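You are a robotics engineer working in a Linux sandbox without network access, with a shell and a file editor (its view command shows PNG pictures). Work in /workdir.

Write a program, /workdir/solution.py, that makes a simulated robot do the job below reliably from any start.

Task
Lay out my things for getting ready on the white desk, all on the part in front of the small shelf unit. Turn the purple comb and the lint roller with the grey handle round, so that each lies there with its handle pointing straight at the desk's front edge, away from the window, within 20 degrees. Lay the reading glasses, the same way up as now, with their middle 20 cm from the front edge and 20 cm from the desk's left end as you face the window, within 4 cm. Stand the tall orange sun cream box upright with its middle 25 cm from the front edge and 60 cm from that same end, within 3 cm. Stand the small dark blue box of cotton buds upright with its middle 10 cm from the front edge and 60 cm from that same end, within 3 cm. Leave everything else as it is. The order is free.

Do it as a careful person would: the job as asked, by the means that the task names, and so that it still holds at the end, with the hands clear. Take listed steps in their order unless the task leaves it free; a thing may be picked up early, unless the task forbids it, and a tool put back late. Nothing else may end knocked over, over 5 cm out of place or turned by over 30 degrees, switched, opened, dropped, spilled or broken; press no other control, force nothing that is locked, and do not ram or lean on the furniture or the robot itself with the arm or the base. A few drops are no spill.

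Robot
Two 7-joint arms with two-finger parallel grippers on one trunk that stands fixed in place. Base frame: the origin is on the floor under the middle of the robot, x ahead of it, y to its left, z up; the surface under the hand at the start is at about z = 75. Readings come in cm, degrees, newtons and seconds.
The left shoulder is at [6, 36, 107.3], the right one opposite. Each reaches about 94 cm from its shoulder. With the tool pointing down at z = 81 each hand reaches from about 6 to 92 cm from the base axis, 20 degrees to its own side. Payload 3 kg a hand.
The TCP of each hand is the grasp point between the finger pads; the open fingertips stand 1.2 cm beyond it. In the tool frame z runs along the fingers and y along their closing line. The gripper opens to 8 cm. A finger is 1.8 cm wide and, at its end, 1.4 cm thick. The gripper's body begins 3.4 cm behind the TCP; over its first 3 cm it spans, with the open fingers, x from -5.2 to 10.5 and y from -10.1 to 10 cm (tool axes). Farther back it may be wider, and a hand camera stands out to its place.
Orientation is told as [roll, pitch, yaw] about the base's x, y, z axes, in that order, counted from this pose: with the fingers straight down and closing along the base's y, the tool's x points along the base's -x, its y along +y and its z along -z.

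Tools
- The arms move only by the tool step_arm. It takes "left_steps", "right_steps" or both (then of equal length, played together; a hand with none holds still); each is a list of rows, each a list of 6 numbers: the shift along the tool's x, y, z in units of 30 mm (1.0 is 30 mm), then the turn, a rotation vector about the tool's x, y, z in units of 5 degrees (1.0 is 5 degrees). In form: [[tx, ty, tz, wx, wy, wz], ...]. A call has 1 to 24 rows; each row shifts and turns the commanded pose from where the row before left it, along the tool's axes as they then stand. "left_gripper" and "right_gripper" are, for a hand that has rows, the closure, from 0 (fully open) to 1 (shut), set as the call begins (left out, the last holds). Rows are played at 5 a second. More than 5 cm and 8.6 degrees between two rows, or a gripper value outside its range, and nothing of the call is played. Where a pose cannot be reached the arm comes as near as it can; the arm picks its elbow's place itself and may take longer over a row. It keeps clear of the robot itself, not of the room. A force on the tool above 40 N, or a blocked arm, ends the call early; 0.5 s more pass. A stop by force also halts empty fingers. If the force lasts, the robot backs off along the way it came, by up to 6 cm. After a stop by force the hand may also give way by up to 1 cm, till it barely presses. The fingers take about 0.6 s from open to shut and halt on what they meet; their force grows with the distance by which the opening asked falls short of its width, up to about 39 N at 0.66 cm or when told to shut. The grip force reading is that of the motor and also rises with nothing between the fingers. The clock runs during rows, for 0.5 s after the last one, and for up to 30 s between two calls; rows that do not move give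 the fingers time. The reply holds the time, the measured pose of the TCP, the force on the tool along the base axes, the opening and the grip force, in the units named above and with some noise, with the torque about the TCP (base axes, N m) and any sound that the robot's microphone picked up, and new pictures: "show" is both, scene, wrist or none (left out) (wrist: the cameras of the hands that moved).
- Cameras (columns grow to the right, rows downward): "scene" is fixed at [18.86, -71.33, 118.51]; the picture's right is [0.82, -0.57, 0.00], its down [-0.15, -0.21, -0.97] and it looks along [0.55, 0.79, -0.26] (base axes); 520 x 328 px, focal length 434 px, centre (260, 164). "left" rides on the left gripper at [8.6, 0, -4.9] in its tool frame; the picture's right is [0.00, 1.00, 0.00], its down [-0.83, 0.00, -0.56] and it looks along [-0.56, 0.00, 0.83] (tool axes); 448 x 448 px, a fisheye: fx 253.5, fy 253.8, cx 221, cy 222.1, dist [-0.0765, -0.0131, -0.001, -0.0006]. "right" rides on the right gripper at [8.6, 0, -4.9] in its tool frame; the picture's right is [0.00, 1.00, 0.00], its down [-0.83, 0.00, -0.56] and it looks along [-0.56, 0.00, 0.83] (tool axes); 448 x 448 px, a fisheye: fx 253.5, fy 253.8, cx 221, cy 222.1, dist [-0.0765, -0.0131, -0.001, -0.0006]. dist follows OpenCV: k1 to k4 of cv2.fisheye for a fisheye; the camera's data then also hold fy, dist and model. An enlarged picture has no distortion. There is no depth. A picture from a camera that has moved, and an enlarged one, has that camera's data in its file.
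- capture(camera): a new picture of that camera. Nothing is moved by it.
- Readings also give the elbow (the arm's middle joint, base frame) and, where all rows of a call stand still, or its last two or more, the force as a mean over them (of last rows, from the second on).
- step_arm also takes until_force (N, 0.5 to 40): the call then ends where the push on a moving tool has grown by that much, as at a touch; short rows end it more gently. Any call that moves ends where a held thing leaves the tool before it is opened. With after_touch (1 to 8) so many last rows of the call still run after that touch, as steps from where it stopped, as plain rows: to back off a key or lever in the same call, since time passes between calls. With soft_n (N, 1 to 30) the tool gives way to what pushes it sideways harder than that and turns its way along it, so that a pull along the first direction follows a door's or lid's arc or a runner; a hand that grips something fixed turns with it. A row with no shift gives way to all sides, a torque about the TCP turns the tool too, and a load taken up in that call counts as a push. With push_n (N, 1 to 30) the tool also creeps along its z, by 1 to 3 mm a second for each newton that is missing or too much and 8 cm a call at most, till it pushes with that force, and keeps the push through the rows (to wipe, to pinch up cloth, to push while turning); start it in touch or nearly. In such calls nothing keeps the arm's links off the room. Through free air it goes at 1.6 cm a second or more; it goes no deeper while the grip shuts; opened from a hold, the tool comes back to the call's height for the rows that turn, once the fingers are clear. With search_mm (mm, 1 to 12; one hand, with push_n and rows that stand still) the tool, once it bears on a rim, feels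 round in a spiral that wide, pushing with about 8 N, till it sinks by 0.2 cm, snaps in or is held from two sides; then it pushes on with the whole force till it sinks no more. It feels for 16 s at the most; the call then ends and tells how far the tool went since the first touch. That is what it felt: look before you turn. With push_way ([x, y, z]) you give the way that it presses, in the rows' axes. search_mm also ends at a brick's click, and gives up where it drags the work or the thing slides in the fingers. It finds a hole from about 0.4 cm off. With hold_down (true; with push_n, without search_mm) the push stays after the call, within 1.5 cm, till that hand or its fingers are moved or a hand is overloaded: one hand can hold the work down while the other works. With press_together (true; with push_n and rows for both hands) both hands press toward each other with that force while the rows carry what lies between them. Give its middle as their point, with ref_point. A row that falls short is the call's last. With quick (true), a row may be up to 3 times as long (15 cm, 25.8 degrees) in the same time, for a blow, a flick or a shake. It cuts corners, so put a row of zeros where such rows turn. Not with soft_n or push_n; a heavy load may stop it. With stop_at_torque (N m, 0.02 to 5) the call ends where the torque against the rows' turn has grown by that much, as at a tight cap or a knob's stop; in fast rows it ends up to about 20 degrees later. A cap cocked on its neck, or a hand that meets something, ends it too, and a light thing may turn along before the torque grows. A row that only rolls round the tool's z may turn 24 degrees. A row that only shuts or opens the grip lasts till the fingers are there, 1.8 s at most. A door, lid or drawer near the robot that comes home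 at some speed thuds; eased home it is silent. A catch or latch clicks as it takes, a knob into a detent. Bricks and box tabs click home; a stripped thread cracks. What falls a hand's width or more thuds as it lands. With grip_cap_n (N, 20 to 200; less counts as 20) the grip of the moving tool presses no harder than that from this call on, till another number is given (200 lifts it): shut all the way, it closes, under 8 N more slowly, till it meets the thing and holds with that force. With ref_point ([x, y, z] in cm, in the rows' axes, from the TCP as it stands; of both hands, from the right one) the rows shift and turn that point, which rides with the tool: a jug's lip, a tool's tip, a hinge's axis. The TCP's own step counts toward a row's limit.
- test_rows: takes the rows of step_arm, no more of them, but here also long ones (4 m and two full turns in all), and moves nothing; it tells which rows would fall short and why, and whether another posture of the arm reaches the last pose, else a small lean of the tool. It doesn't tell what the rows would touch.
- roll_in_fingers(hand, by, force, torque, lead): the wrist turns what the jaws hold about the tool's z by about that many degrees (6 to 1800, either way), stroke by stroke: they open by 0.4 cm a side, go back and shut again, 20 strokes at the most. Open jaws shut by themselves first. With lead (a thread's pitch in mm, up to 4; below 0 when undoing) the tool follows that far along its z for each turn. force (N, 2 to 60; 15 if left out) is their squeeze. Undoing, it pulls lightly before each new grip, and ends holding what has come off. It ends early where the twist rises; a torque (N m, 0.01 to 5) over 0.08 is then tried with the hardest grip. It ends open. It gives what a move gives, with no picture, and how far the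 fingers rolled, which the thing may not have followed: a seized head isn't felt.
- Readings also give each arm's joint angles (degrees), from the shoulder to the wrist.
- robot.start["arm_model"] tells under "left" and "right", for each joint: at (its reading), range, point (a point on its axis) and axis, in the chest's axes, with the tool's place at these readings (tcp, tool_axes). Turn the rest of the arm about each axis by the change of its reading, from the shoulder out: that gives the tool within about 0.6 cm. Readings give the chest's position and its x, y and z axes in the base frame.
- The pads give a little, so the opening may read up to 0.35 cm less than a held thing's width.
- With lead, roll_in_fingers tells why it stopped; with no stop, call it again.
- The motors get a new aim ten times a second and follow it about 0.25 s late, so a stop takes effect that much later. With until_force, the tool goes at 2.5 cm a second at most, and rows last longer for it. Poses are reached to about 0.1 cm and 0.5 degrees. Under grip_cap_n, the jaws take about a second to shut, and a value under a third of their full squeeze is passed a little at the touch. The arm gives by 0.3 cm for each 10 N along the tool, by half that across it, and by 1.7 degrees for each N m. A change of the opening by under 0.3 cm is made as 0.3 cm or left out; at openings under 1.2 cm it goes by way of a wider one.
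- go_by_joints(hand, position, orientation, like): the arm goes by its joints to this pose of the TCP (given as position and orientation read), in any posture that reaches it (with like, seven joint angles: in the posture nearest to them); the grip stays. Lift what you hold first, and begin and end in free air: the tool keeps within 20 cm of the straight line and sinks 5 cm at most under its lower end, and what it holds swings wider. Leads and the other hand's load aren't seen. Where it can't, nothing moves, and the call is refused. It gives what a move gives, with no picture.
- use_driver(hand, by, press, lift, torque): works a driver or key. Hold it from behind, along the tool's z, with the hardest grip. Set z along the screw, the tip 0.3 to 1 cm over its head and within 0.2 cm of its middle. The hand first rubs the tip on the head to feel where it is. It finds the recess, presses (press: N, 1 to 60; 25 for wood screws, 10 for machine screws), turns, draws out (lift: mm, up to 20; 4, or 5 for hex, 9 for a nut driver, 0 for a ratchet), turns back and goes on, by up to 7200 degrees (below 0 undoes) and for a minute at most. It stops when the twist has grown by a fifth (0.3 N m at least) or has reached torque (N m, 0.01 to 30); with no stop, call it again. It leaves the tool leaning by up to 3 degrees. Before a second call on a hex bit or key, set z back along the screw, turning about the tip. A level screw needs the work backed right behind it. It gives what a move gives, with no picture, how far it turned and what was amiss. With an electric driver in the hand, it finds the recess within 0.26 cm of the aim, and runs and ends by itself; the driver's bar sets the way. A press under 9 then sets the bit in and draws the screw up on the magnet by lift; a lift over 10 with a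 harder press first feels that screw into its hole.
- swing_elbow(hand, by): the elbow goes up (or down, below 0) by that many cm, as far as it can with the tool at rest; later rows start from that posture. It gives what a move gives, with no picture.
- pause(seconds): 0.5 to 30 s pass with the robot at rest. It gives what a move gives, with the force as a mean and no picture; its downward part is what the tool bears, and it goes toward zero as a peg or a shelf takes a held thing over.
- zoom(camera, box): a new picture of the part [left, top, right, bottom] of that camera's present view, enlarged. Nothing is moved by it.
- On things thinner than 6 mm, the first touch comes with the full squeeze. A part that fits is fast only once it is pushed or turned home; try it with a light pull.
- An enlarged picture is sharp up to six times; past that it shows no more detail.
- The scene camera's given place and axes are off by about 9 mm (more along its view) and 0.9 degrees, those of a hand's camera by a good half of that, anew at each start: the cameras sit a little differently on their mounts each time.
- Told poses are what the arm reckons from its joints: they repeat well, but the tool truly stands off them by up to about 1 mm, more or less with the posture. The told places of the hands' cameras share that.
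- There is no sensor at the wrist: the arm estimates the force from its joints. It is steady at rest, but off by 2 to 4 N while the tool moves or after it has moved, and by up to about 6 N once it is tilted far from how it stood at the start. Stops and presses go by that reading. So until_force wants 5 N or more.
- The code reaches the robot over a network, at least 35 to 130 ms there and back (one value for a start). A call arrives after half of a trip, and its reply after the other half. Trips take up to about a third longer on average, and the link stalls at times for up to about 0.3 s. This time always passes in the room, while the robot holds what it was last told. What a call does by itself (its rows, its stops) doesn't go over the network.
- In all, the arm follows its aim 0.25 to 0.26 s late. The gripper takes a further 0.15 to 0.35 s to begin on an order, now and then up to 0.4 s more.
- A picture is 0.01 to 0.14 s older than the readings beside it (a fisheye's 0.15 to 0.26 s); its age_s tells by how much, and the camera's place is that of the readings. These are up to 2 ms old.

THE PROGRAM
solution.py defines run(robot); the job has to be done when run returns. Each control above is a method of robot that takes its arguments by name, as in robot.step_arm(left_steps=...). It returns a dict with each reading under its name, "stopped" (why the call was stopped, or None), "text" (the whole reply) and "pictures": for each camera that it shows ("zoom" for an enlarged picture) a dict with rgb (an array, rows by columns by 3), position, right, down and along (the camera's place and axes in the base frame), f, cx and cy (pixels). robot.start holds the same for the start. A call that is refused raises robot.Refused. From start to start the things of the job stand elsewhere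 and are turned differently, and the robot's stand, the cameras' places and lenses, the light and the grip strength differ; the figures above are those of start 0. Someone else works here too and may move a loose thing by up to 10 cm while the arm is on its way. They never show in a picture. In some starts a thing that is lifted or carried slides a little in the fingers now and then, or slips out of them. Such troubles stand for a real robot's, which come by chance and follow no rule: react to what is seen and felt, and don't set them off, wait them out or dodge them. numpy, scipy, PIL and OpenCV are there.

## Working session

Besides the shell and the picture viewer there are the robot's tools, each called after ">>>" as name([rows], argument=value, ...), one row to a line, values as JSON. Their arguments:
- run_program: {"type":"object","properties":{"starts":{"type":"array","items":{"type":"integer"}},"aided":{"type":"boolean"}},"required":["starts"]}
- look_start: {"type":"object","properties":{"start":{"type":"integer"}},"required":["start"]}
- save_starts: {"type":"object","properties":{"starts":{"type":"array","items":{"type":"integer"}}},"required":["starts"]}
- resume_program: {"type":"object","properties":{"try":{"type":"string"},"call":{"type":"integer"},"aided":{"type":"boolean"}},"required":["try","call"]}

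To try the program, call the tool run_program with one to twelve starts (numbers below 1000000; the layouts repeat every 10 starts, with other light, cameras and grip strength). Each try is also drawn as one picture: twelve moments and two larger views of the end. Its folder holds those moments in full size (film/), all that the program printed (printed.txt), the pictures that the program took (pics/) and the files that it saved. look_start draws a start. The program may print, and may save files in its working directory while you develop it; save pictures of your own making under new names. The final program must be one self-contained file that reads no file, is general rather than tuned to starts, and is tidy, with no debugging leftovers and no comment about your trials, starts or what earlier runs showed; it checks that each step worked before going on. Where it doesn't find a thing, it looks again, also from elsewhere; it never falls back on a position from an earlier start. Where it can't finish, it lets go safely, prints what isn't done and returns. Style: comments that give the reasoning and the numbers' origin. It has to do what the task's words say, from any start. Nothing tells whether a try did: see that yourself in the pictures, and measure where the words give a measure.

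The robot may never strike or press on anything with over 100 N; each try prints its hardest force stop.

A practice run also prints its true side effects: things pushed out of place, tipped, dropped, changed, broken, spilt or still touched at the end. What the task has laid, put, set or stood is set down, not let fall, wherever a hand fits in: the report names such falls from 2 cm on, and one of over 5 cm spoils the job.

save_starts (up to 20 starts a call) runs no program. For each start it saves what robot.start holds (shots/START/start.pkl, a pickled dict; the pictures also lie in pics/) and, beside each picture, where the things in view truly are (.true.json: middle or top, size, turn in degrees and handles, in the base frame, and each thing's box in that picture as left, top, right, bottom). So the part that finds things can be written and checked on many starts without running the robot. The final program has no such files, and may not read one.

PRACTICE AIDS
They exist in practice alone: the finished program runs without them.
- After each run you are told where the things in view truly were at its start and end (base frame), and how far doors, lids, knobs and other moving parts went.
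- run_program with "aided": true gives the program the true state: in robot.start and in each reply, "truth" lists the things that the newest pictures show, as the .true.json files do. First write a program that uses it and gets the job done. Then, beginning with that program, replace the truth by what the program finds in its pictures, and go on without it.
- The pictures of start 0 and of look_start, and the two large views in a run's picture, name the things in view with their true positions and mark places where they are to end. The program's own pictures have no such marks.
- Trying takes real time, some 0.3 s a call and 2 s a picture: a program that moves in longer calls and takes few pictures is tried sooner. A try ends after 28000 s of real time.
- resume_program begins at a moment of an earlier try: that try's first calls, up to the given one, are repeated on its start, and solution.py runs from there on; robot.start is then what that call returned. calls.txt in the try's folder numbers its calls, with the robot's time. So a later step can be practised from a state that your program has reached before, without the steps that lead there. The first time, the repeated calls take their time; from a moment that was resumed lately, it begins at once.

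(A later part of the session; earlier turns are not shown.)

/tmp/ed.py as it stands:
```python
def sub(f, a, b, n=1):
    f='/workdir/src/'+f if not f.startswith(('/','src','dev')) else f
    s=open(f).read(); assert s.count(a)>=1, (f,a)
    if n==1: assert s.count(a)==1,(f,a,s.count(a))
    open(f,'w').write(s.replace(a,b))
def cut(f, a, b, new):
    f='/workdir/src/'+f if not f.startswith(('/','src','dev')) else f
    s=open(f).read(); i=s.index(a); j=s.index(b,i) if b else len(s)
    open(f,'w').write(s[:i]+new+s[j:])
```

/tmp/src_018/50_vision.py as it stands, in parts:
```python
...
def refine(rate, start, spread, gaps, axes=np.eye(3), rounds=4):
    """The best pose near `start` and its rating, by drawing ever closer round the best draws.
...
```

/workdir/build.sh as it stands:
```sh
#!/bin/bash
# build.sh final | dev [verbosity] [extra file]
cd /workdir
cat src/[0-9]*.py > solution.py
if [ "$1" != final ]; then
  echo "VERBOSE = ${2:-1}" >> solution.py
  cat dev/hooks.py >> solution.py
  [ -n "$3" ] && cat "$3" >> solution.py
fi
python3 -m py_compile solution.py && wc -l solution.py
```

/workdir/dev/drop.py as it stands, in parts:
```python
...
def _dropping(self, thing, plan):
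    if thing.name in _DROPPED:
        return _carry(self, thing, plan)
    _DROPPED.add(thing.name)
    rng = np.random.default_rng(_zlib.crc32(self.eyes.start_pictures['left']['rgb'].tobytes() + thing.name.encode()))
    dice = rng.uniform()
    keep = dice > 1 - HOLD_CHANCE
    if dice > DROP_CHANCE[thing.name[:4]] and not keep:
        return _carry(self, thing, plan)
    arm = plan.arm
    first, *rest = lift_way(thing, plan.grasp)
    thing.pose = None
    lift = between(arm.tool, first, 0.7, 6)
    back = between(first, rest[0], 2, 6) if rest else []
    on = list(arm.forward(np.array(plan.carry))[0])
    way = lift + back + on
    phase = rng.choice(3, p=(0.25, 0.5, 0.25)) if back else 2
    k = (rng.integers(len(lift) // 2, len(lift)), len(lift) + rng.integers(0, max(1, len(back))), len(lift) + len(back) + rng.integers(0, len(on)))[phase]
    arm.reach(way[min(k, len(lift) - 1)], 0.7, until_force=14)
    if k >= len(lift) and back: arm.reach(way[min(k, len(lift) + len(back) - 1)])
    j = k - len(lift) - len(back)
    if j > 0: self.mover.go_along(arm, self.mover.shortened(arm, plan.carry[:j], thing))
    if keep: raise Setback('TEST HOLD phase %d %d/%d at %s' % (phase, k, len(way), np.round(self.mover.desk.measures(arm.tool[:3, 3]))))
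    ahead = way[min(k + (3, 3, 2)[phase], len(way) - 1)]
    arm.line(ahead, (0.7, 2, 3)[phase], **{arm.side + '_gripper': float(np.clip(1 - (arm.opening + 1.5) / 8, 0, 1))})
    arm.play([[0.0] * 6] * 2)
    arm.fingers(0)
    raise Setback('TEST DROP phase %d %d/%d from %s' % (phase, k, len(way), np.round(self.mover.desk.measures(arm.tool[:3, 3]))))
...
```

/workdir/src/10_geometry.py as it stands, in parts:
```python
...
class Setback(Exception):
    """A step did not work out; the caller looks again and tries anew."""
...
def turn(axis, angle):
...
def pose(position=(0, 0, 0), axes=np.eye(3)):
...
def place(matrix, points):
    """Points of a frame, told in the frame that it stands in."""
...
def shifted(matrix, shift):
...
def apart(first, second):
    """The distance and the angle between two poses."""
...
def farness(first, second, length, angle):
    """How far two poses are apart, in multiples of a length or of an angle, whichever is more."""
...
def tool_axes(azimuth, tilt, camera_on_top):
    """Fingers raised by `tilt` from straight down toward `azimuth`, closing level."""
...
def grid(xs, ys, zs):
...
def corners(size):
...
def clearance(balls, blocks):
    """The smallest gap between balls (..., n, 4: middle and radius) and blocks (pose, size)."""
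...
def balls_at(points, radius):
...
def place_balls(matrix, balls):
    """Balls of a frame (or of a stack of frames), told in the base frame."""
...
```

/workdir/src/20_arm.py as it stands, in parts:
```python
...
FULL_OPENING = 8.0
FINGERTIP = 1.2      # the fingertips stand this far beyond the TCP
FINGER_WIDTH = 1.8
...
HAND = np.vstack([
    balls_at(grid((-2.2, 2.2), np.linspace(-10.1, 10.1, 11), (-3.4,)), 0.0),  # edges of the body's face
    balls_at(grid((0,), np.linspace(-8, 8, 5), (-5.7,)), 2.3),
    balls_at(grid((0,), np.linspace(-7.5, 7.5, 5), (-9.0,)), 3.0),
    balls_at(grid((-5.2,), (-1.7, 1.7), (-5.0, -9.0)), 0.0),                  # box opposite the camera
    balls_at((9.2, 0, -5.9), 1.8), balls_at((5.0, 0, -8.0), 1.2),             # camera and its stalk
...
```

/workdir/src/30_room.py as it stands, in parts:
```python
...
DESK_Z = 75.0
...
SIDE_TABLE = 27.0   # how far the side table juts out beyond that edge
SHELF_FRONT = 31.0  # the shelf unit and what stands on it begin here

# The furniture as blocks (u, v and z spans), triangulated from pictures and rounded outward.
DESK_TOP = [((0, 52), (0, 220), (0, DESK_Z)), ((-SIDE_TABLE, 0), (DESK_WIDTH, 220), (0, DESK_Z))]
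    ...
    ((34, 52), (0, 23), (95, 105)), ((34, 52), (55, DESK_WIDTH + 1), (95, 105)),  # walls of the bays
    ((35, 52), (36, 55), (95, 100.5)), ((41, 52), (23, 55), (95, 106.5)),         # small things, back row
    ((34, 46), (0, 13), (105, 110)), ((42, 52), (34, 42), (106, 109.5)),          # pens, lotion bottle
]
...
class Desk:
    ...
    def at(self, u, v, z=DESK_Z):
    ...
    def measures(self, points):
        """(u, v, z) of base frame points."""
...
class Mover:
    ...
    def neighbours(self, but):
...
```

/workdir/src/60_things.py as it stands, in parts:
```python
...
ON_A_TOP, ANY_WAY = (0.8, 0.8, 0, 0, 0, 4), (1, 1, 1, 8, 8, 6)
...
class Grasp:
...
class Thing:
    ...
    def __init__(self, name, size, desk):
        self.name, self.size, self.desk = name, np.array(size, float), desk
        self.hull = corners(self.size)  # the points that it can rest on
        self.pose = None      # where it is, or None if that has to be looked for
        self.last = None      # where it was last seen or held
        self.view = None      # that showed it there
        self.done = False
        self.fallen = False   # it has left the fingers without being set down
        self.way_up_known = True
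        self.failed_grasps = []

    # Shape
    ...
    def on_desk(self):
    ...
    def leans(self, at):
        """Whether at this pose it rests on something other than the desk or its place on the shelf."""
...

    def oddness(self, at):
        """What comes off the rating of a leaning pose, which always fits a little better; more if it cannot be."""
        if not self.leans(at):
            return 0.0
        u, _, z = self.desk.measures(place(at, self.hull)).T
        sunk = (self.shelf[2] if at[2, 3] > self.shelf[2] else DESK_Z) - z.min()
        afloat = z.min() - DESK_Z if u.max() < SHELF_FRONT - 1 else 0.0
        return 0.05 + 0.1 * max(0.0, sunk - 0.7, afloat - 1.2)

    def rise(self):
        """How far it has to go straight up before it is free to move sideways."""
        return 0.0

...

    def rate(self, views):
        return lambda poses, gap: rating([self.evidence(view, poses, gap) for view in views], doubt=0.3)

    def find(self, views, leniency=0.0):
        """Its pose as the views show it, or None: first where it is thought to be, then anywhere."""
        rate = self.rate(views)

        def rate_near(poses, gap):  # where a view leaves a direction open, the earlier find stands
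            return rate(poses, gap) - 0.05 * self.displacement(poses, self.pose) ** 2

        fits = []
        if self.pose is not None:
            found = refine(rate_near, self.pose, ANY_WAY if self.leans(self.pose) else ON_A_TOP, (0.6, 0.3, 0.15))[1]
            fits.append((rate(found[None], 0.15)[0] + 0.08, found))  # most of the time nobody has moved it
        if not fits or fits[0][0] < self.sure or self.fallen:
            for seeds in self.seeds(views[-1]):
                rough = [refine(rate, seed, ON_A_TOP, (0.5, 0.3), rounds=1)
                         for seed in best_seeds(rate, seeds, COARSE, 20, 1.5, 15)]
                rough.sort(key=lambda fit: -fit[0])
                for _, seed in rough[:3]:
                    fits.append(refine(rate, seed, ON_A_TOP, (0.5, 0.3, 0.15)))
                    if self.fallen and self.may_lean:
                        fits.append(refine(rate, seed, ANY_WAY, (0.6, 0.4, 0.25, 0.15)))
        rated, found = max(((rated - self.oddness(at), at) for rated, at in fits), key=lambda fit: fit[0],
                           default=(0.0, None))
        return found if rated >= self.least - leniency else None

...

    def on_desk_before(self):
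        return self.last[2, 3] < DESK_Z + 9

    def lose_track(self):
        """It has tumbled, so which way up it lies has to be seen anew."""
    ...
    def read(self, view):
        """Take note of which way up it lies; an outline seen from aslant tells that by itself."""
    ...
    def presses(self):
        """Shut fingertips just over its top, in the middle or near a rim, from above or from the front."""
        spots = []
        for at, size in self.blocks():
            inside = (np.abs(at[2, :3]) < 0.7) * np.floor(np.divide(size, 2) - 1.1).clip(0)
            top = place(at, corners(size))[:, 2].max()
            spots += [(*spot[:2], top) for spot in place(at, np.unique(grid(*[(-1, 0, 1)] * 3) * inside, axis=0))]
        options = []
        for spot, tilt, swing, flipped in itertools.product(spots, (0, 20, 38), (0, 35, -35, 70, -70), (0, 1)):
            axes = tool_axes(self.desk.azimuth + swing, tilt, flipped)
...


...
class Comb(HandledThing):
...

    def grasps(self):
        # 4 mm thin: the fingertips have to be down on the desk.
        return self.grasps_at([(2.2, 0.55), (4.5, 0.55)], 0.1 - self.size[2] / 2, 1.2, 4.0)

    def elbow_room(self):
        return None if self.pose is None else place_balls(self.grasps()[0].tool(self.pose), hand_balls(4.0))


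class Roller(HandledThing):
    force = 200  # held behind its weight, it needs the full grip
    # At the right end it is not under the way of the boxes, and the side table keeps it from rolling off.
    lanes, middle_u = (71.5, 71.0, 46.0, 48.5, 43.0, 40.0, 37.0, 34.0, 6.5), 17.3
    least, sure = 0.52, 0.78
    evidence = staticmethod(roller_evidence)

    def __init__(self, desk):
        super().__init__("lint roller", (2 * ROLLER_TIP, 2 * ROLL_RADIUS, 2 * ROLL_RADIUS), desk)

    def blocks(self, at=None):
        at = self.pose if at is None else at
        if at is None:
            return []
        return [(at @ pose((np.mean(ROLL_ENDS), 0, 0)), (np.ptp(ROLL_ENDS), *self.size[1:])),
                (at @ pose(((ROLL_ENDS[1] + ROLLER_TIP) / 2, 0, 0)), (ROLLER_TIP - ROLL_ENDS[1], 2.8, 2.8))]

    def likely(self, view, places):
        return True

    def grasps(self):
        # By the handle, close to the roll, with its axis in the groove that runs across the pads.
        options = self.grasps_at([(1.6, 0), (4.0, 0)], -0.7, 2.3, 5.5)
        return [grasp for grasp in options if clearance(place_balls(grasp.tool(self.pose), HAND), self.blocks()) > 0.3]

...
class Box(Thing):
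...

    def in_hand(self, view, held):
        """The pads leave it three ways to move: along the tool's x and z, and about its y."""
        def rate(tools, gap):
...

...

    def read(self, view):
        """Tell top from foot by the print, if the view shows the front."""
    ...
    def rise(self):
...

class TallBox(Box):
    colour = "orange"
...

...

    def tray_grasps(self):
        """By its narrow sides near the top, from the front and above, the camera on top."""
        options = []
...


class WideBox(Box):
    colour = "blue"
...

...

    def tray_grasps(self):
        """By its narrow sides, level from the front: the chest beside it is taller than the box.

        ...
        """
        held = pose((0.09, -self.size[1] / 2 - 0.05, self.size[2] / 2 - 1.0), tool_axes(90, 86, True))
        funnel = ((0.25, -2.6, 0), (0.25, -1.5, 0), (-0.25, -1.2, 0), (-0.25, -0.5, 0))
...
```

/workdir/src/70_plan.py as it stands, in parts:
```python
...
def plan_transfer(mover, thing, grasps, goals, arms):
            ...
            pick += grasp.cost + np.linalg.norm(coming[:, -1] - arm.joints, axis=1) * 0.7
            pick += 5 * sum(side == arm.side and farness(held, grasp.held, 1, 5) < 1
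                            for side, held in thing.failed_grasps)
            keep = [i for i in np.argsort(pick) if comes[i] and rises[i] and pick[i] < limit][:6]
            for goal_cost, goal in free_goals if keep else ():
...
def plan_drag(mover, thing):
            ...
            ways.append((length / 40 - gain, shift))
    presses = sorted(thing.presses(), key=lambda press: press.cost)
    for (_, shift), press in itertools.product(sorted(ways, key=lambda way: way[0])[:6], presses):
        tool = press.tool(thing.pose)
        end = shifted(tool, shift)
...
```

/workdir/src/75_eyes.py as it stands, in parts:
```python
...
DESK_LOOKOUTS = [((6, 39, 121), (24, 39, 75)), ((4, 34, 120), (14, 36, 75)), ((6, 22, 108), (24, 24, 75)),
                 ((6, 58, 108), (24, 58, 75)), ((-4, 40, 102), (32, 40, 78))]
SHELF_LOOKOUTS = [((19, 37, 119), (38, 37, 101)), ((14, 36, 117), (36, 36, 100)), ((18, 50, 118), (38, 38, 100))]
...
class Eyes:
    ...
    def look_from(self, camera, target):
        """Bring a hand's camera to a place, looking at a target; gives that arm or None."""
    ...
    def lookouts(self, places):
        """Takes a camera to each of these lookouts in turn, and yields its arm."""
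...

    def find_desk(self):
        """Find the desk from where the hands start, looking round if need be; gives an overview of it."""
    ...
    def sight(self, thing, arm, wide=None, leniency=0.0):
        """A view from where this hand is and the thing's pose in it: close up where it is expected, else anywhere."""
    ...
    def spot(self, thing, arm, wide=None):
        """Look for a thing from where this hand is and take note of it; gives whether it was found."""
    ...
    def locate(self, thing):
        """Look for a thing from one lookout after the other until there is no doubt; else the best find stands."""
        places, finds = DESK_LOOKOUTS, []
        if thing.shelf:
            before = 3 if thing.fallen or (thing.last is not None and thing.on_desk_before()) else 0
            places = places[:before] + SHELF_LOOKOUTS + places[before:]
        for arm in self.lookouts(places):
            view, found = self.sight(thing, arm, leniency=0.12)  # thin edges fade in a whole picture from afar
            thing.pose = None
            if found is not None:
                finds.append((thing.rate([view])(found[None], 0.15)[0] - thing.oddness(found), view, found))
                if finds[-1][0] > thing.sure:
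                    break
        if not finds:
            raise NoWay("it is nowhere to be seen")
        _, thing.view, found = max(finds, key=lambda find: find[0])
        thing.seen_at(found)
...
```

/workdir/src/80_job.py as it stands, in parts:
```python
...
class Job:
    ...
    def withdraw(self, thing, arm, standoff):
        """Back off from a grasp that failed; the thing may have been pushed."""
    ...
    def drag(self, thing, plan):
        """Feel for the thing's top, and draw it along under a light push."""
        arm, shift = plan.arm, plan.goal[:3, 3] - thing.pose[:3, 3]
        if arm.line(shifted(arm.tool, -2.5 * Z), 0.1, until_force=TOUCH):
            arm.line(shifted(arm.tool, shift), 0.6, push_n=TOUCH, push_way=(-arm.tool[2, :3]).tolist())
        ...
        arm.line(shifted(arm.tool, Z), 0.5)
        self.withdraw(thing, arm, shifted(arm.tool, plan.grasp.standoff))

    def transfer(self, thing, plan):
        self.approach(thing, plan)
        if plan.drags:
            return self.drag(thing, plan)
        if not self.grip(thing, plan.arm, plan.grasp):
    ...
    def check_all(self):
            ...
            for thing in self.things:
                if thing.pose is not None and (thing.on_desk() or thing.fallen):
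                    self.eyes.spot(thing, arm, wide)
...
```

```bash
cd /workdir; cp -r src /tmp/src_021; cat > /tmp/e1.py <<'E'
exec(open('/tmp/ed.py').read())
# physical prior
cut('60_things.py','    def oddness(self, at):','    def rise(self):','''    def oddness(self, at):
        """What comes off the rating of a leaning pose, which has more freedom and so always fits a little better."""
        return 0.05 * self.leans(at)

''')
sub('60_things.py','''            found = refine(rate_near, self.pose, ANY_WAY if self.leans(self.pose) else ON_A_TOP, (0.6, 0.3, 0.15))[1]
            fits.append((rate(found[None], 0.15)[0] + 0.08, found))  # most of the time nobody has moved it
''','''            # Most of the time nobody has moved it, hence a bonus; a small one if it leans, which is hard to judge.
            spread, bonus = (ANY_WAY, 0.02) if self.leans(self.pose) else (ON_A_TOP, 0.08)
            found = refine(rate_near, self.pose, spread, (0.6, 0.3, 0.15))[1]
            fits.append((rate(found[None], 0.15)[0] + bonus, found))
''')
sub('60_things.py','''    def in_hand(self, view, held):
''','''    def rate(self, views):
        """Less for poses that cannot be: sunk into the desk or the shelf, or afloat over the open desk."""
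        by_looks = super().rate(views)

        def rate(poses, gap):
            u, _, z = self.desk.measures(place_balls(poses, balls_at(self.hull, 0))[..., :3]).T
            on_shelf = (u.mean(0) > SHELF_FRONT - 1) & (z.mean(0) > DESK_Z + 9)
            sunk = np.where(on_shelf, self.shelf[2], DESK_Z) - z.min(0)
            afloat = (z.min(0) - DESK_Z) * (u.max(0) < SHELF_FRONT - 1)
            return by_looks(poses, gap) - 0.1 * np.maximum(sunk - 0.3, afloat - 1.2).clip(0)

        return rate

    def in_hand(self, view, held):
''')
# presses
sub('60_things.py','''            top = place(at, corners(size))[:, 2].max()
            spots += [(*spot[:2], top) for spot in place(at, np.unique(grid(*[(-1, 0, 1)] * 3) * inside, axis=0))]
''','''            within = np.unique(grid(*[(-1, 0, 1)] * 3) * inside, axis=0)
            depth = ((np.divide(size, 2) - np.sign(at[2, :3]) * within) / (np.abs(at[2, :3]) + 1e-6)).min(1)
            spots += list(place(at, within) + depth[:, None] * Z)
''')
sub('60_things.py','''    def on_desk_before(self):
        return self.last[2, 3] < DESK_Z + 9

''','''    def likely_on_shelf(self):
        """Whether it was on or over the shelf when it was last seen or held."""
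        if self.last is None:
            return self.shelf is not None
        u, _, z = self.desk.measures(self.last[:3, 3])
        return u > SHELF_FRONT - 2 and z > DESK_Z + 9

''')
cut('75_eyes.py','''        places, finds = DESK_LOOKOUTS, []''','''        if not finds:''','''        places, finds = DESK_LOOKOUTS, []
        if thing.shelf:
            before = 0 if thing.likely_on_shelf() else 3
            places = places[:before] + SHELF_LOOKOUTS + places[before:]
        for lookout in places:
            for arm in self.lookouts([lookout]):
                view, found = self.sight(thing, arm, leniency=0.12)  # thin edges fade in a whole picture from afar
                thing.pose = None
                # A view of the desk cuts off what stands on the shelf, and a thing seen in part fits in many ways.
                if found is not None and (found[2, 3] > DESK_Z + 9) == (lookout in SHELF_LOOKOUTS):
                    finds.append((thing.rate([view])(found[None], 0.15)[0] - thing.oddness(found), view, found))
            if finds and finds[-1][0] > thing.sure:
                break
''')
sub('80_job.py','''thing.pose is not None and (thing.on_desk() or thing.fallen):''','''thing.pose is not None and thing.on_desk():''')
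sub('30_room.py','''    ((35, 52), (36, 55), (95, 100.5)), ((41, 52), (23, 55), (95, 106.5)),         # small things, back row
''','''    ((35, 52), (44, 55), (95, 100.5)), ((42, 52), (23, 55), (95, 106.5)),         # small things, back row
''')
E
python3 /tmp/e1.py; grep -n "DESK_Z + 9\|on_desk_before\|lookouts(" src/*.py
```

```text
src/60_things.py:160:        return u > SHELF_FRONT - 2 and z > DESK_Z + 9
src/60_things.py:395:            on_shelf = (u.mean(0) > SHELF_FRONT - 1) & (z.mean(0) > DESK_Z + 9)
src/75_eyes.py:54:    def lookouts(self, places):
src/75_eyes.py:72:            for arm in itertools.islice(self.lookouts(DESK_LOOKOUTS), 1):
src/75_eyes.py:110:            for arm in self.lookouts([lookout]):
src/75_eyes.py:114:                if found is not None and (found[2, 3] > DESK_Z + 9) == (lookout in SHELF_LOOKOUTS):
src/80_job.py:203:        for arm in itertools.islice(self.eyes.lookouts(DESK_LOOKOUTS), 1):
```

```bash
cd /workdir; cat > /tmp/e2.py <<'E'
exec(open('/tmp/ed.py').read())
sub('30_room.py','''SHELF_FRONT = 31.0  # the shelf unit and what stands on it begin here
''','''SHELF_FRONT = 31.0  # the shelf unit and what stands on it begin here
OFF_DESK = 84.0     # the middle of a thing on the desk is lower than this, that of one on the shelf higher
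''')
sub('60_things.py','z > DESK_Z + 9','z > OFF_DESK')
sub('60_things.py','z.mean(0) > DESK_Z + 9','z.mean(0) > OFF_DESK')
cut('75_eyes.py','    def lookouts(self, places):','    def find_desk(self):','''    def look_out(self, lookout):
        return self.look_from(*(self.mover.desk.at(*point) for point in lookout))

    def look_over_desk(self):
        """Take a camera to the first of the desk's lookouts that can be reached; gives that arm or None."""
        return next(filter(None, map(self.look_out, DESK_LOOKOUTS)), None)

''')
sub('75_eyes.py','''            for arm in itertools.islice(self.lookouts(DESK_LOOKOUTS), 1):
''','''            if arm := self.look_over_desk():
''')
sub('80_job.py','''        for arm in itertools.islice(self.eyes.lookouts(DESK_LOOKOUTS), 1):
''','''        if arm := self.eyes.look_over_desk():
''')
cut('75_eyes.py','''        for lookout in places:''','''        if not finds:''','''        for lookout in places:
            arm = self.look_out(lookout)
            if arm is None:
                continue
            view, found = self.sight(thing, arm, leniency=0.12)  # thin edges fade in a whole picture from afar
            thing.pose = None
            # A view of the desk cuts off what stands on the shelf, and a thing seen in part fits in many ways.
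            if found is not None and (found[2, 3] > OFF_DESK) == (lookout in SHELF_LOOKOUTS):
                finds.append((thing.rate([view])(found[None], 0.15)[0] - thing.oddness(found), view, found))
                if finds[-1][0] > thing.sure:
                    break
''')
cut('60_things.py','''    def grasps(self):
        """Across any level side''','class TallBox','''    def grasps(self):
        """In the tray, and still square to it, the grasps made for that; once it has fallen, any that fit."""
        pitch = np.degrees(np.arctan2(*self.pose[2, 1:3]))  # by which it leans toward the front
        square = self.pose[:3, 0] @ self.desk.rightward > 0.96 and abs(pitch) < 35 and not self.on_desk()
        if square and not self.fallen:
            return self.tray_grasps(pitch)
        # 2.6 cm in from the nearest corner keeps the hand's body, 3.4 cm behind the TCP, off the box.
        # A shallower grasp is less sure, but keeps the body farther from the neighbours.
        return self.side_grasps(2.6, 2) + self.side_grasps(1.5, 6) + (self.tray_grasps(pitch) if square else [])

    def side_grasps(self, depth, cost):
        """Across any level side, at either end or in the middle, from above or aslant."""
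        options = []
        slants = [(tilt, 0) for tilt in (0, 25, 38, 45, 52, 65, 90, 115, 128, 135, 142, 155, 180)] + [(90, 1), (90, -1)]
        for way, (tilt, end), flipped in itertools.product((0, 90, 180, 270), slants, (0, 1)):
            axes = tool_axes(way, tilt, flipped)
            fingers = self.pose[:3, :3] @ axes
            if abs(fingers[2, 1]) > 0.3 or fingers[2, 2] > -0.5 or (tilt % 180 == 0 and way >= 180):
                continue
            # The fingertips stop 2 mm short of the far faces, since it may rest on either.
            inward, half = np.sign(axes[:, 2].round(3)), self.size / 2
            tips = FINGERTIP * np.abs(axes[:, 2]) + FINGER_WIDTH / 2 * np.abs(axes[:, 0])
            point = inward * np.minimum(np.maximum(depth * np.abs(axes[:, 2]), 1.1) - half, half - 0.2 - tips)
            point[2] += end * (half[2] - 1.2)
            held, width = pose(point, axes), np.abs(axes[:, 1]) @ self.size
            if clearance(place_balls(held, HAND), [(pose(), self.size)]) > 0.4:
                options.append(Grasp(held, width, min(FULL_OPENING, width + 2.6), 7 * Z - 6 * fingers[:, 2],
                                     cost + width / 4 + abs(point[2]) / 4))
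        return options


''')
cut('60_things.py','''    def tray_grasps(self):
        """By its narrow sides near the top''','class WideBox','''    def tray_grasps(self, pitch):
        """By its narrow sides near the top, from the front and above, the camera on top."""
        options = []
        for cost, tilt in ((0, 50), (0.5, 55), (1.5, 60), (3, 65), (4, 42)):
            held = pose((0, -0.4, self.size[2] / 2 - 1.3), tool_axes(90, tilt - pitch, True))
            options.append(Grasp(held, self.size[0], 6.4, -8 * self.pose[:3, :3] @ held[:3, 2], cost))
        return options


''')
sub('60_things.py','''    def tray_grasps(self):
        """By its narrow sides, level''','''    def tray_grasps(self, pitch):
        """By its narrow sides, level''')
cut('60_things.py','''        held = pose((0.09,''',None,'''        held = pose((0.09, -self.size[1] / 2 - 0.05, self.size[2] / 2 - 1.0), tool_axes(90, 86 - pitch, True))
        back, right = self.pose[:3, :3] @ turn(X, -pitch) @ -Y, self.pose[:3, 0]
        funnel = [turn(X, -pitch) @ shift for shift in ((0.25, -2.6, 0), (0.25, -1.5, 0), (-0.25, -1.2, 0), (-0.25, -0.5, 0))]
        return [Grasp(held, self.size[0], FULL_OPENING, 6 * back, skew=6, tight=True, funnel=funnel)]
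''')
cut('60_things.py','''        back, right = self.pose''',None,'''        level = turn(X, -pitch)
        funnel = np.array([(0.25, -2.6, 0), (0.25, -1.5, 0), (-0.25, -1.2, 0), (-0.25, -0.5, 0)]) @ level.T
        standoff = -6 * self.pose[:3, :3] @ level @ Y
        return [Grasp(held, self.size[0], FULL_OPENING, standoff, skew=6, tight=True, funnel=tuple(funnel))]
''')
# drags
sub('70_plan.py','''            pick += 5 * sum(side == arm.side and farness(held, grasp.held, 1, 5) < 1
                            for side, held in thing.failed_grasps)
''','''            pick += 5 * sum(side == arm.side and farness(held, grasp.held, 1, 5) < 1
                            for side, held in thing.failed_grasps)
''')
sub('70_plan.py','''    presses = sorted(thing.presses(), key=lambda press: press.cost)
    for (_, shift), press in itertools.product(sorted(ways, key=lambda way: way[0])[:6], presses):
''','''    ways = sorted(ways, key=lambda way: way[0])[:6]
    first = thing.failed_drags % max(1, len(ways))  # after each failure the next best way has its turn
    presses = sorted(thing.presses(), key=lambda press: press.cost)
    for (_, shift), press in itertools.product(ways[first:] + ways[:first], presses):
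''')
sub('60_things.py','''        self.failed_grasps = []
''','''        self.failed_grasps, self.failed_drags = [], 0
''')
sub('80_job.py','''        arm, shift = plan.arm, plan.goal[:3, 3] - thing.pose[:3, 3]
''','''        arm, start, shift = plan.arm, thing.pose, plan.goal[:3, 3] - thing.pose[:3, 3]
''')
sub('80_job.py','''        self.withdraw(thing, arm, shifted(arm.tool, plan.grasp.standoff))

''','''        self.withdraw(thing, arm, shifted(arm.tool, plan.grasp.standoff))
        if thing.pose is not None and apart(thing.pose, start)[0] < 2:
            thing.failed_drags += 1
            raise Setback("it has not followed the fingers")

''')
E
python3 /tmp/e2.py; ./build.sh dev 1; for t in roller comb glasses blue orange; do echo $t; python3 dev/plans.py $t 0; done 2>&1 | cut -c1-100
```

```text
2200 solution.py
roller
0 True r2 (17,72 z+ -180) 0.2s
1 True l2 (17,72 z+ -180) 0.1s
2 True r1 (17,72 z+ -180) 0.2s
3 True r2 (17,72 z+ -180) 0.1s
4 True r1 (17,72 z+ -180) 0.2s
5 True r2 (17,72 z+ -180) 0.1s
6 True r1 (17,72 z+ -180) 0.2s
7 True r2 (17,72 z+ -180) 0.1s
8 True r2 (17,72 z+ -180) 0.2s
9 True r1 (17,72 z+ -180) 0.2s
comb
0 True l1 (16,31 z+ -180) 0.1s
1 True l2 (16,31 z+ -180) 0.1s
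2 True l1 (16,31 z+ -180) 0.1s
3 True l1 (16,31 z+ -180) 0.1s
4 True r1 (16,31 z+ -180) 0.2s
5 True r1 (16,31 z+ -180) 0.2s
6 True r1 (16,31 z+ -180) 0.2s
7 True r1 (16,31 z+ -180) 0.2s
8 True r2 (16,31 z+ -180) 0.1s
9 True r1 (16,31 z+ -180) 0.2s
glasses
0 True l8 (20,20 z+ -45) 0.3s
1 True l6 (20,20 z+ 0) 0.9s
2 True l8 (20,20 z+ -45) 0.3s
3 True l7 (20,20 z+ -25) 0.2s
4 True l7 (20,20 z+ -45) 0.2s
5 True l11 (20,20 z+ -45) 0.3s
6 True l11 (20,20 z+ -45) 0.3s
7 True l7 (20,20 z+ -25) 0.2s
8 True l7 (20,20 z+ -25) 0.2s
9 True l7 (20,20 z+ -25) 0.2s
blue
0 True l2 (10,60 z+ -90) 0.1s
1 True l2 (10,60 z+ -90) 0.1s
2 True l2 (10,60 z+ -90) 0.1s
3 True l2 (10,60 z+ -90) 0.1s
4 True l2 (10,60 z+ -90) 0.1s
5 True l3 (10,60 z+ -90) 0.1s
6 True l3 (10,60 z+ -90) 0.1s
7 True l2 (10,60 z+ -90) 0.1s
8 True l2 (10,60 z+ -90) 0.1s
9 True l2 (10,60 z+ -90) 0.1s
orange
0 True l3 (25,60 z+ -90) 0.2s
1 True l2 (25,60 z+ -90) 0.1s
2 True r3 (25,60 z+ -90) 0.1s
3 True l2 (25,60 z+ -90) 0.1s
4 True l2 (25,60 z+ -90) 0.2s
5 True r2 (25,60 z+ -90) 0.1s
6 True r2 (25,60 z+ -90) 0.1s
7 True l2 (25,60 z+ -90) 0.1s
8 True r2 (25,60 z+ -90) 0.1s
9 True r2 (25,60 z+ -90) 0.1s
```

```bash
cd /workdir; sed -e 's/^DROP_CHANCE.*/DROP_CHANCE = dict(lint=0, purp=0, read=0, blue=0.8, oran=1); HOLD_CHANCE = 0.0/' -e 's/p=(0.25, 0.5, 0.25)/p=(0.3, 0.7, 0.0)/' -e 's/rng.integers(0, max(1, len(back)))/rng.integers(0, 2)/' -e 's/k + (3, 3, 2)\[phase\]/k + (3, 4, 2)[phase]/' -e 's/(0.7, 2, 3)\[phase\]/(0.7, rng.uniform(0.4, 1.6), 3)[phase]/' dev/drop.py > dev/drop2.py; ./build.sh dev 1 dev/drop2.py
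```

```text
2235 solution.py
```

>>> run_program(starts=[77,78,79,80,81,82], aided=true)

```text
start 77: the program ran to its end; ended at 310 s after 217 calls; force stops 0; side effects: bud box tipped; picture: runs/022_start77/film.png
truly, at the start (base frame, cm): purple comb middle [60.0, 8.0, 75.2], turned 0.0 degrees; window desk top top [63.5, 0.0, 75.0], turned -90.0 degrees; lint roller middle [63.3, -3.7, 77.6], turned -48.0 degrees; reading glasses middle [80.2, 10.3, 103.9], turned -60.0 degrees; orange sun cream box middle [86.2, -2.7, 97.5], turned -90.0 degrees; blue cotton bud box middle [83.1, -3.6, 94.3], turned -90.0 degrees; green game counter middle [81.2, 27.2, 95.0], turned -128.0 degrees; purple game counter middle [81.7, 25.3, 94.3], turned -77.0 degrees; pink game counter middle [83.2, 24.0, 94.9], turned -82.0 degrees; white compact middle [82.5, 7.7, 102.1], turned -83.0 degrees; clear plastic cup middle [83.3, 25.8, 95.0], turned -90.0 degrees; orange pencil middle [85.2, 34.7, 99.5], turned -90.0 degrees; blue ballpoint pen middle [84.8, 31.6, 97.4], turned -90.0 degrees; black ballpoint pen middle [84.7, 33.0, 96.8], turned -90.0 degrees; pink game counter middle [83.0, 24.2, 93.2], turned -82.0 degrees; yellow game counter middle [82.3, 24.8, 91.9], turned -89.0 degrees
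truly, at the end (base frame, cm): purple comb middle [62.8, 8.0, 75.2], turned -179.0 degrees; window desk top top [63.5, 0.0, 75.0], turned -90.0 degrees; lint roller middle [64.2, -32.4, 77.6], turned 0.0 degrees; reading glasses middle [66.7, 19.2, 76.4], turned -23.0 degrees; orange sun cream box middle [87.1, -2.7, 97.6], turned -90.0 degrees; blue cotton bud box middle [82.2, -3.7, 96.7], turned -90.0 degrees
truly, parts that move: upper pink drawer slides from 0 (shut) to 90 (open) mm: 0 at the start, 0 to 0 on the way, 0 at the end; black hair clip jaw turns from 0 (shut) to 55 (open) degrees: -0 at the start, -0 to -0 on the way, -0 at the end; black hair clip jaw turns from 0 (shut) to 55 (open) degrees: -0 at the start, -0 to -0 on the way, -0 at the end; brown hair clip jaw turns from 0 (shut) to 55 (open) degrees: -0 at the start, -0 to -0 on the way, -0 at the end; lower pink drawer slides from 0 (shut) to 90 (open) mm: 0 at the start, 0 to 0 on the way, 0 at the end; top left organiser drawer slides from 0 (shut) to 85 (open) mm: 0 at the start, 0 to 0 on the way, 0 at the end; middle left organiser drawer slides from 0 (shut) to 85 (open) mm: 0 at the start, 0 to 0 on the way, 0 at the end; bottom left organiser drawer slides from 0 (shut) to 85 (open) mm: 0 at the start, 0 to 0 on the way, 0 at the end
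FAILED 0 deg (17,71), 1 deg (16,31), 0.2 cm, 30.7 cm tilt 45, 23.9 cm tilt 8 {'blue box of cotton buds': 'there is no way to take it and put it do', 'orange sun cream box': 'there is no way to take it and put it do'} done [1, 1, 1, 0, 0]

start 78: the program ran to its end; ended at 505 s after 332 calls; force stops 0; side effects: none; picture: runs/022_start78/film.png
truly, at the start (base frame, cm): purple comb middle [55.5, 10.1, 75.2], turned 154.0 degrees; window desk top top [63.5, 0.0, 75.0], turned -90.0 degrees; lint roller middle [62.0, -6.0, 77.6], turned 180.0 degrees; reading glasses middle [80.2, 10.3, 103.9], turned -60.0 degrees; orange sun cream box middle [86.2, -2.7, 97.5], turned -90.0 degrees; blue cotton bud box middle [83.1, -3.6, 94.3], turned -90.0 degrees; white compact middle [82.5, 7.7, 102.1], turned -83.0 degrees; green game counter middle [81.2, 27.2, 95.0], turned -128.0 degrees; purple game counter middle [81.7, 25.3, 94.3], turned -77.0 degrees; pink game counter middle [83.2, 24.0, 94.9], turned -82.0 degrees; clear plastic cup middle [83.3, 25.8, 95.0], turned -90.0 degrees; pink game counter middle [83.0, 24.2, 93.2], turned -82.0 degrees; blue ballpoint pen middle [84.8, 31.6, 97.4], turned -90.0 degrees; pink game counter middle [84.8, 24.7, 95.2], turned -88.0 degrees; orange pencil middle [85.2, 34.7, 99.5], turned -90.0 degrees; yellow game counter middle [82.3, 24.8, 91.9], turned -89.0 degrees
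truly, at the end (base frame, cm): purple comb middle [63.0, 7.1, 75.2], turned -180.0 degrees; window desk top top [63.5, 0.0, 75.0], turned -90.0 degrees; lint roller middle [64.4, -33.2, 77.6], turned 0.0 degrees; reading glasses middle [66.9, 18.3, 76.4], turned -23.0 degrees; orange sun cream box middle [71.6, -21.8, 82.1], turned -90.0 degrees; blue cotton bud box middle [56.9, -21.8, 78.9], turned 20.0 degrees
truly, parts that move: black hair clip jaw turns from 0 (shut) to 55 (open) degrees: -0 at the start, -0 to -0 on the way, -0 at the end; brown hair clip jaw turns from 0 (shut) to 55 (open) degrees: -0 at the start, -0 to -0 on the way, -0 at the end; black hair clip jaw turns from 0 (shut) to 55 (open) degrees: -0 at the start, -0 to -0 on the way, -0 at the end; upper pink drawer slides from 0 (shut) to 90 (open) mm: 0 at the start, 0 to 0 on the way, 0 at the end; black hair clip jaw turns from 0 (shut) to 55 (open) degrees: -0 at the start, -0 to -0 on the way, -0 at the end; brown binder clip jaw turns from 0 (shut) to 35 (open) degrees: -0 at the start, -0 to -0 on the way, -0 at the end; middle right organiser drawer slides from 0 (shut) to 85 (open) mm: 0 at the start, 0 to 0 on the way, 0 at the end; top right organiser drawer slides from 0 (shut) to 85 (open) mm: 0 at the start, 0 to 0 on the way, 0 at the end
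OK 0 deg (18,72), 0 deg (16,32), 0.7 cm, 0.8 cm, 0.8 cm {'blue box of cotton buds': 'TEST DROP phase 1 11/24 from [ 24.  42. ', 'orange sun cream box': 'TEST DROP phase 0 9/28 from [ 39.  41. 1'} done [1, 1, 1, 1, 1]

start 79: the program ran to its end; ended at 476 s after 288 calls; force stops 0; side effects: pocket mirror tipped; sun cream tipped; hair clip tipped; hair clip tipped; hair clip was pushed out of place; pocket mirror was pushed out of place; picture: runs/022_start79/film.png
truly, at the start (base frame, cm): purple comb middle [62.2, 2.0, 75.2], turned 58.0 degrees; window desk top top [63.5, -5.0, 75.0], turned -90.0 degrees; lint roller middle [63.7, -12.4, 77.6], turned -176.0 degrees; reading glasses middle [80.2, 5.3, 103.9], turned -60.0 degrees; orange sun cream box middle [86.3, -7.7, 97.5], turned -90.0 degrees; blue cotton bud box middle [83.2, -8.6, 94.3], turned -90.0 degrees; green game counter middle [81.2, 22.2, 95.0], turned -128.0 degrees; purple game counter middle [81.7, 20.3, 94.3], turned -77.0 degrees; white compact middle [82.4, 2.7, 102.1], turned -83.0 degrees; orange pencil middle [85.2, 29.7, 99.5], turned -90.0 degrees; pink game counter middle [83.2, 19.0, 94.9], turned -82.0 degrees; blue ballpoint pen middle [84.8, 26.6, 97.4], turned -90.0 degrees; clear plastic cup middle [83.3, 20.9, 95.0], turned -90.0 degrees; black ballpoint pen middle [84.7, 28.0, 96.8], turned -90.0 degrees; black ballpoint pen middle [86.4, 25.3, 97.9], turned -90.0 degrees; yellow game counter middle [82.3, 19.8, 91.9], turned -89.0 degrees
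truly, at the end (base frame, cm): purple comb middle [63.0, 2.8, 75.2], turned -179.0 degrees; window desk top top [63.5, -5.0, 75.0], turned -90.0 degrees; lint roller middle [64.6, -37.8, 77.6], turned 0.0 degrees; reading glasses middle [66.6, 13.9, 76.4], turned -23.0 degrees; orange sun cream box middle [81.0, -8.1, 95.2], turned -90.0 degrees; blue cotton bud box middle [56.1, -26.1, 78.9], turned -95.0 degrees
truly, parts that move: brown hair clip jaw turns from 0 (shut) to 55 (open) degrees: -0 at the start, -0 to -0 on the way, -0 at the end; upper pink drawer slides from 0 (shut) to 90 (open) mm: 0 at the start, 0 to 0 on the way, 0 at the end; black hair clip jaw turns from 0 (shut) to 55 (open) degrees: -0 at the start, -0 to -0 on the way, -0 at the end; black hair clip jaw turns from 0 (shut) to 55 (open) degrees: -0 at the start, -0 to -0 on the way, -0 at the end; brown binder clip jaw turns from 0 (shut) to 35 (open) degrees: -0 at the start, -0 to -0 on the way, -0 at the end; black binder clip jaw turns from 0 (shut) to 35 (open) degrees: -0 at the start, -0 to -0 on the way, -0 at the end; middle right organiser drawer slides from 0 (shut) to 85 (open) mm: 0 at the start, 0 to 0 on the way, 0 at the end; black hair clip jaw turns from 0 (shut) to 55 (open) degrees: -0 at the start, -0 to -0 on the way, -0 at the end
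FAILED 0 deg (18,72), 1 deg (16,31), 0.2 cm, 0.7 cm, 20.1 cm tilt 69 {'blue box of cotton buds': 'TEST DROP phase 1 10/24 from [ 26.  43. ', 'orange sun cream box': 'there is no way to take it and put it do'} done [1, 1, 1, 1, 0]

start 80: the program ran to its end; ended at 342 s after 226 calls; force stops 0; side effects: bud box tipped; blue cotton bud box was let fall 4 cm into its place; picture: runs/022_start80/film.png
truly, at the start (base frame, cm): purple comb middle [63.9, 12.5, 75.2], turned -36.0 degrees; window desk top top [68.5, 5.0, 75.0], turned -90.0 degrees; lint roller middle [62.8, -6.5, 77.6], turned 115.0 degrees; reading glasses middle [85.2, 15.3, 103.9], turned -60.0 degrees; orange sun cream box middle [91.3, 2.3, 97.5], turned -90.0 degrees; blue cotton bud box middle [88.2, 1.4, 94.3], turned -90.0 degrees; white compact middle [87.5, 12.7, 102.1], turned -83.0 degrees; green game counter middle [86.2, 32.2, 95.0], turned -128.0 degrees; purple game counter middle [86.7, 30.3, 94.3], turned -77.0 degrees; purple notebook middle [93.1, -23.5, 94.1], turned -88.0 degrees; cream notebook middle [92.7, -23.1, 93.1], turned -91.0 degrees; pink game counter middle [88.2, 28.9, 94.9], turned -82.0 degrees; black notebook middle [92.3, -22.7, 91.9], turned -89.0 degrees; clear plastic cup middle [88.3, 30.8, 95.0], turned -90.0 degrees; orange pencil middle [90.2, 39.7, 99.5], turned -90.0 degrees; yellow game counter middle [86.7, 31.0, 93.0], turned -88.0 degrees
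truly, at the end (base frame, cm): purple comb middle [67.3, 12.6, 75.2], turned -179.0 degrees; window desk top top [68.5, 5.0, 75.0], turned -90.0 degrees; lint roller middle [69.6, -27.7, 77.6], turned 1.0 degrees; reading glasses middle [71.1, 24.1, 76.4], turned -42.0 degrees; orange sun cream box middle [92.1, 2.3, 97.6], turned -90.0 degrees; blue cotton bud box middle [87.2, 1.3, 96.7], turned -90.0 degrees
truly, parts that move: brown hair clip jaw turns from 0 (shut) to 55 (open) degrees: -0 at the start, -0 to -0 on the way, -0 at the end; upper pink drawer slides from 0 (shut) to 90 (open) mm: 0 at the start, 0 to 0 on the way, 0 at the end; black hair clip jaw turns from 0 (shut) to 55 (open) degrees: -0 at the start, -0 to -0 on the way, -0 at the end; black hair clip jaw turns from 0 (shut) to 55 (open) degrees: -0 at the start, -0 to -0 on the way, -0 at the end; black hair clip jaw turns from 0 (shut) to 55 (open) degrees: -0 at the start, -0 to -0 on the way, -0 at the end; top right organiser drawer slides from 0 (shut) to 85 (open) mm: 0 at the start, 0 to 0 on the way, 0 at the end; brown binder clip jaw turns from 0 (shut) to 35 (open) degrees: -0 at the start, -0 to -0 on the way, -0 at the end; black binder clip jaw turns from 0 (shut) to 35 (open) degrees: -0 at the start, -0 to -0 on the way, -0 at the end
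FAILED 1 deg (18,72), 1 deg (16,31), 0.7 cm, 30.7 cm tilt 44, 23.9 cm tilt 8 {'blue box of cotton buds': 'there is no way to take it and put it do', 'orange sun cream box': 'there is no way to take it and put it do'} done [1, 1, 1, 0, 0]

start 81: the program ran to its end; ended at 347 s after 241 calls; force stops 0; side effects: bud box tipped; blue cotton bud box was let fall 4 cm into its place; picture: runs/022_start81/film.png
truly, at the start (base frame, cm): purple comb middle [45.8, 54.4, 75.2], turned -96.0 degrees; window desk top top [52.0, 52.0, 75.0], turned -45.0 degrees; lint roller middle [55.2, 46.7, 77.6], turned -135.0 degrees; reading glasses middle [56.5, 71.1, 103.9], turned -15.0 degrees; orange sun cream box middle [70.0, 66.1, 97.5], turned -45.0 degrees; blue cotton bud box middle [68.4, 63.3, 94.3], turned -45.0 degrees; white compact middle [59.9, 70.8, 102.1], turned -38.0 degrees; upper pink drawer middle [60.1, 72.9, 96.8], slid to 0.0 (shut 0.0, open 9.0); pink mini chest middle [61.2, 73.9, 95.9], turned -45.0 degrees; green game counter middle [45.3, 83.7, 95.0], turned -83.0 degrees; purple game counter middle [46.9, 82.7, 94.3], turned -32.0 degrees; brown hair clip jaw middle [64.3, 64.3, 91.7], turned to -0.0 degrees (shut 0.0, open 55.0); pink game counter middle [49.0, 82.9, 94.9], turned -37.0 degrees; yellow game counter middle [46.5, 83.2, 93.0], turned -43.0 degrees; lower pink drawer middle [60.1, 72.9, 91.9], slid to 0.0 (shut 0.0, open 9.0); clear plastic cup middle [47.7, 84.3, 95.0], turned -45.0 degrees
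truly, at the end (base frame, cm): purple comb middle [46.0, 56.7, 75.2], turned -135.0 degrees; window desk top top [52.0, 52.0, 75.0], turned -45.0 degrees; lint roller middle [75.9, 29.4, 77.6], turned 46.0 degrees; reading glasses middle [41.1, 67.4, 76.4], turned 45.0 degrees; orange sun cream box middle [70.6, 66.8, 97.6], turned -45.0 degrees; blue cotton bud box middle [67.7, 62.7, 96.7], turned -45.0 degrees; white compact middle [59.9, 70.8, 102.1], turned -38.0 degrees; upper pink drawer middle [60.1, 72.9, 96.8], slid to 0.0 (shut 0.0, open 9.0)
truly, parts that move: upper pink drawer slides from 0 (shut) to 90 (open) mm: 0 at the start, 0 to 0 on the way, 0 at the end; brown hair clip jaw turns from 0 (shut) to 55 (open) degrees: -0 at the start, -0 to -0 on the way, -0 at the end; lower pink drawer slides from 0 (shut) to 90 (open) mm: 0 at the start, 0 to 0 on the way, 0 at the end; black hair clip jaw turns from 0 (shut) to 55 (open) degrees: -0 at the start, -0 to -0 on the way, -0 at the end; black hair clip jaw turns from 0 (shut) to 55 (open) degrees: -0 at the start, -0 to -0 on the way, -0 at the end; black hair clip jaw turns from 0 (shut) to 55 (open) degrees: -0 at the start, -0 to -0 on the way, -0 at the end; top centre organiser drawer slides from 0 (shut) to 85 (open) mm: 0 at the start, 0 to 0 on the way, 0 at the end; top left organiser drawer slides from 0 (shut) to 85 (open) mm: 0 at the start, 0 to 0 on the way, 0 at the end
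FAILED 1 deg (18,72), 0 deg (16,31), 0.4 cm, 30.8 cm tilt 44, 23.9 cm tilt 8 {'lint roller': 'the left arm was stopped: stopped (left ', 'blue box of cotton buds': 'there is no way to take it and put it do', 'orange sun cream box': 'there is no way to take it and put it do'} done [1, 1, 1, 0, 0]

start 82: the program ran to its end; ended at 550 s after 353 calls; force stops 0; side effects: sun cream tipped; hair clip tipped; hair clip tipped; hair clip was pushed out of place; hair clip was pushed out of place; sun cream was dropped, not set down; picture: runs/022_start82/film.png
truly, at the start (base frame, cm): purple comb middle [70.4, 6.5, 75.2], turned -22.0 degrees; window desk top top [68.5, 0.0, 75.0], turned -90.0 degrees; lint roller middle [67.7, -3.4, 77.6], turned -163.0 degrees; reading glasses middle [85.2, 10.3, 103.9], turned -60.0 degrees; orange sun cream box middle [91.2, -2.7, 97.5], turned -90.0 degrees; blue cotton bud box middle [88.1, -3.6, 94.3], turned -90.0 degrees; white compact middle [87.5, 7.7, 102.1], turned -83.0 degrees; green game counter middle [86.2, 27.2, 95.0], turned -128.0 degrees; purple game counter middle [86.7, 25.3, 94.3], turned -77.0 degrees; pink game counter middle [88.2, 23.9, 94.9], turned -82.0 degrees; clear plastic cup middle [88.3, 25.8, 95.0], turned -90.0 degrees; orange pencil middle [90.2, 34.7, 99.5], turned -90.0 degrees; blue ballpoint pen middle [89.8, 31.6, 97.4], turned -90.0 degrees; upper pink drawer middle [89.1, 9.0, 96.8], slid to 0.0 (shut 0.0, open 9.0); pink game counter middle [89.8, 24.7, 95.2], turned -88.0 degrees; pink game counter middle [88.0, 24.2, 93.2], turned -82.0 degrees
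truly, at the end (base frame, cm): purple comb middle [68.5, 7.9, 75.2], turned -180.0 degrees; window desk top top [68.5, 0.0, 75.0], turned -90.0 degrees; lint roller middle [69.6, -32.7, 77.6], turned 0.0 degrees; reading glasses middle [72.4, 18.9, 76.4], turned -44.0 degrees; orange sun cream box middle [86.4, -2.8, 95.0], turned -91.0 degrees; blue cotton bud box middle [61.9, -21.1, 78.9], turned -115.0 degrees
truly, parts that move: upper pink drawer slides from 0 (shut) to 90 (open) mm: 0 at the start, 0 to 0 on the way, 0 at the end; brown hair clip jaw turns from 0 (shut) to 55 (open) degrees: -0 at the start, -0 to -0 on the way, -0 at the end; black hair clip jaw turns from 0 (shut) to 55 (open) degrees: -0 at the start, -0 to -0 on the way, -0 at the end; black hair clip jaw turns from 0 (shut) to 55 (open) degrees: -0 at the start, -0 to -0 on the way, -0 at the end; lower pink drawer slides from 0 (shut) to 90 (open) mm: 0 at the start, 0 to 0 on the way, 0 at the end; top left organiser drawer slides from 0 (shut) to 85 (open) mm: 0 at the start, 0 to 0 on the way, 0 at the end; middle left organiser drawer slides from 0 (shut) to 85 (open) mm: 0 at the start, 0 to 0 on the way, 0 at the end; bottom left organiser drawer slides from 0 (shut) to 85 (open) mm: 0 at the start, 0 to 0 on the way, 0 at the end
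FAILED 0 deg (18,72), 0 deg (17,31), 0.6 cm, 0.1 cm, 20.6 cm tilt 62 {'purple comb': 'it has slipped out', 'blue box of cotton buds': 'TEST DROP phase 0 6/24 from [ 35.  43. 1', 'orange sun cream box': 'there is no way to take it and put it do'} done [1, 1, 1, 1, 0]
```

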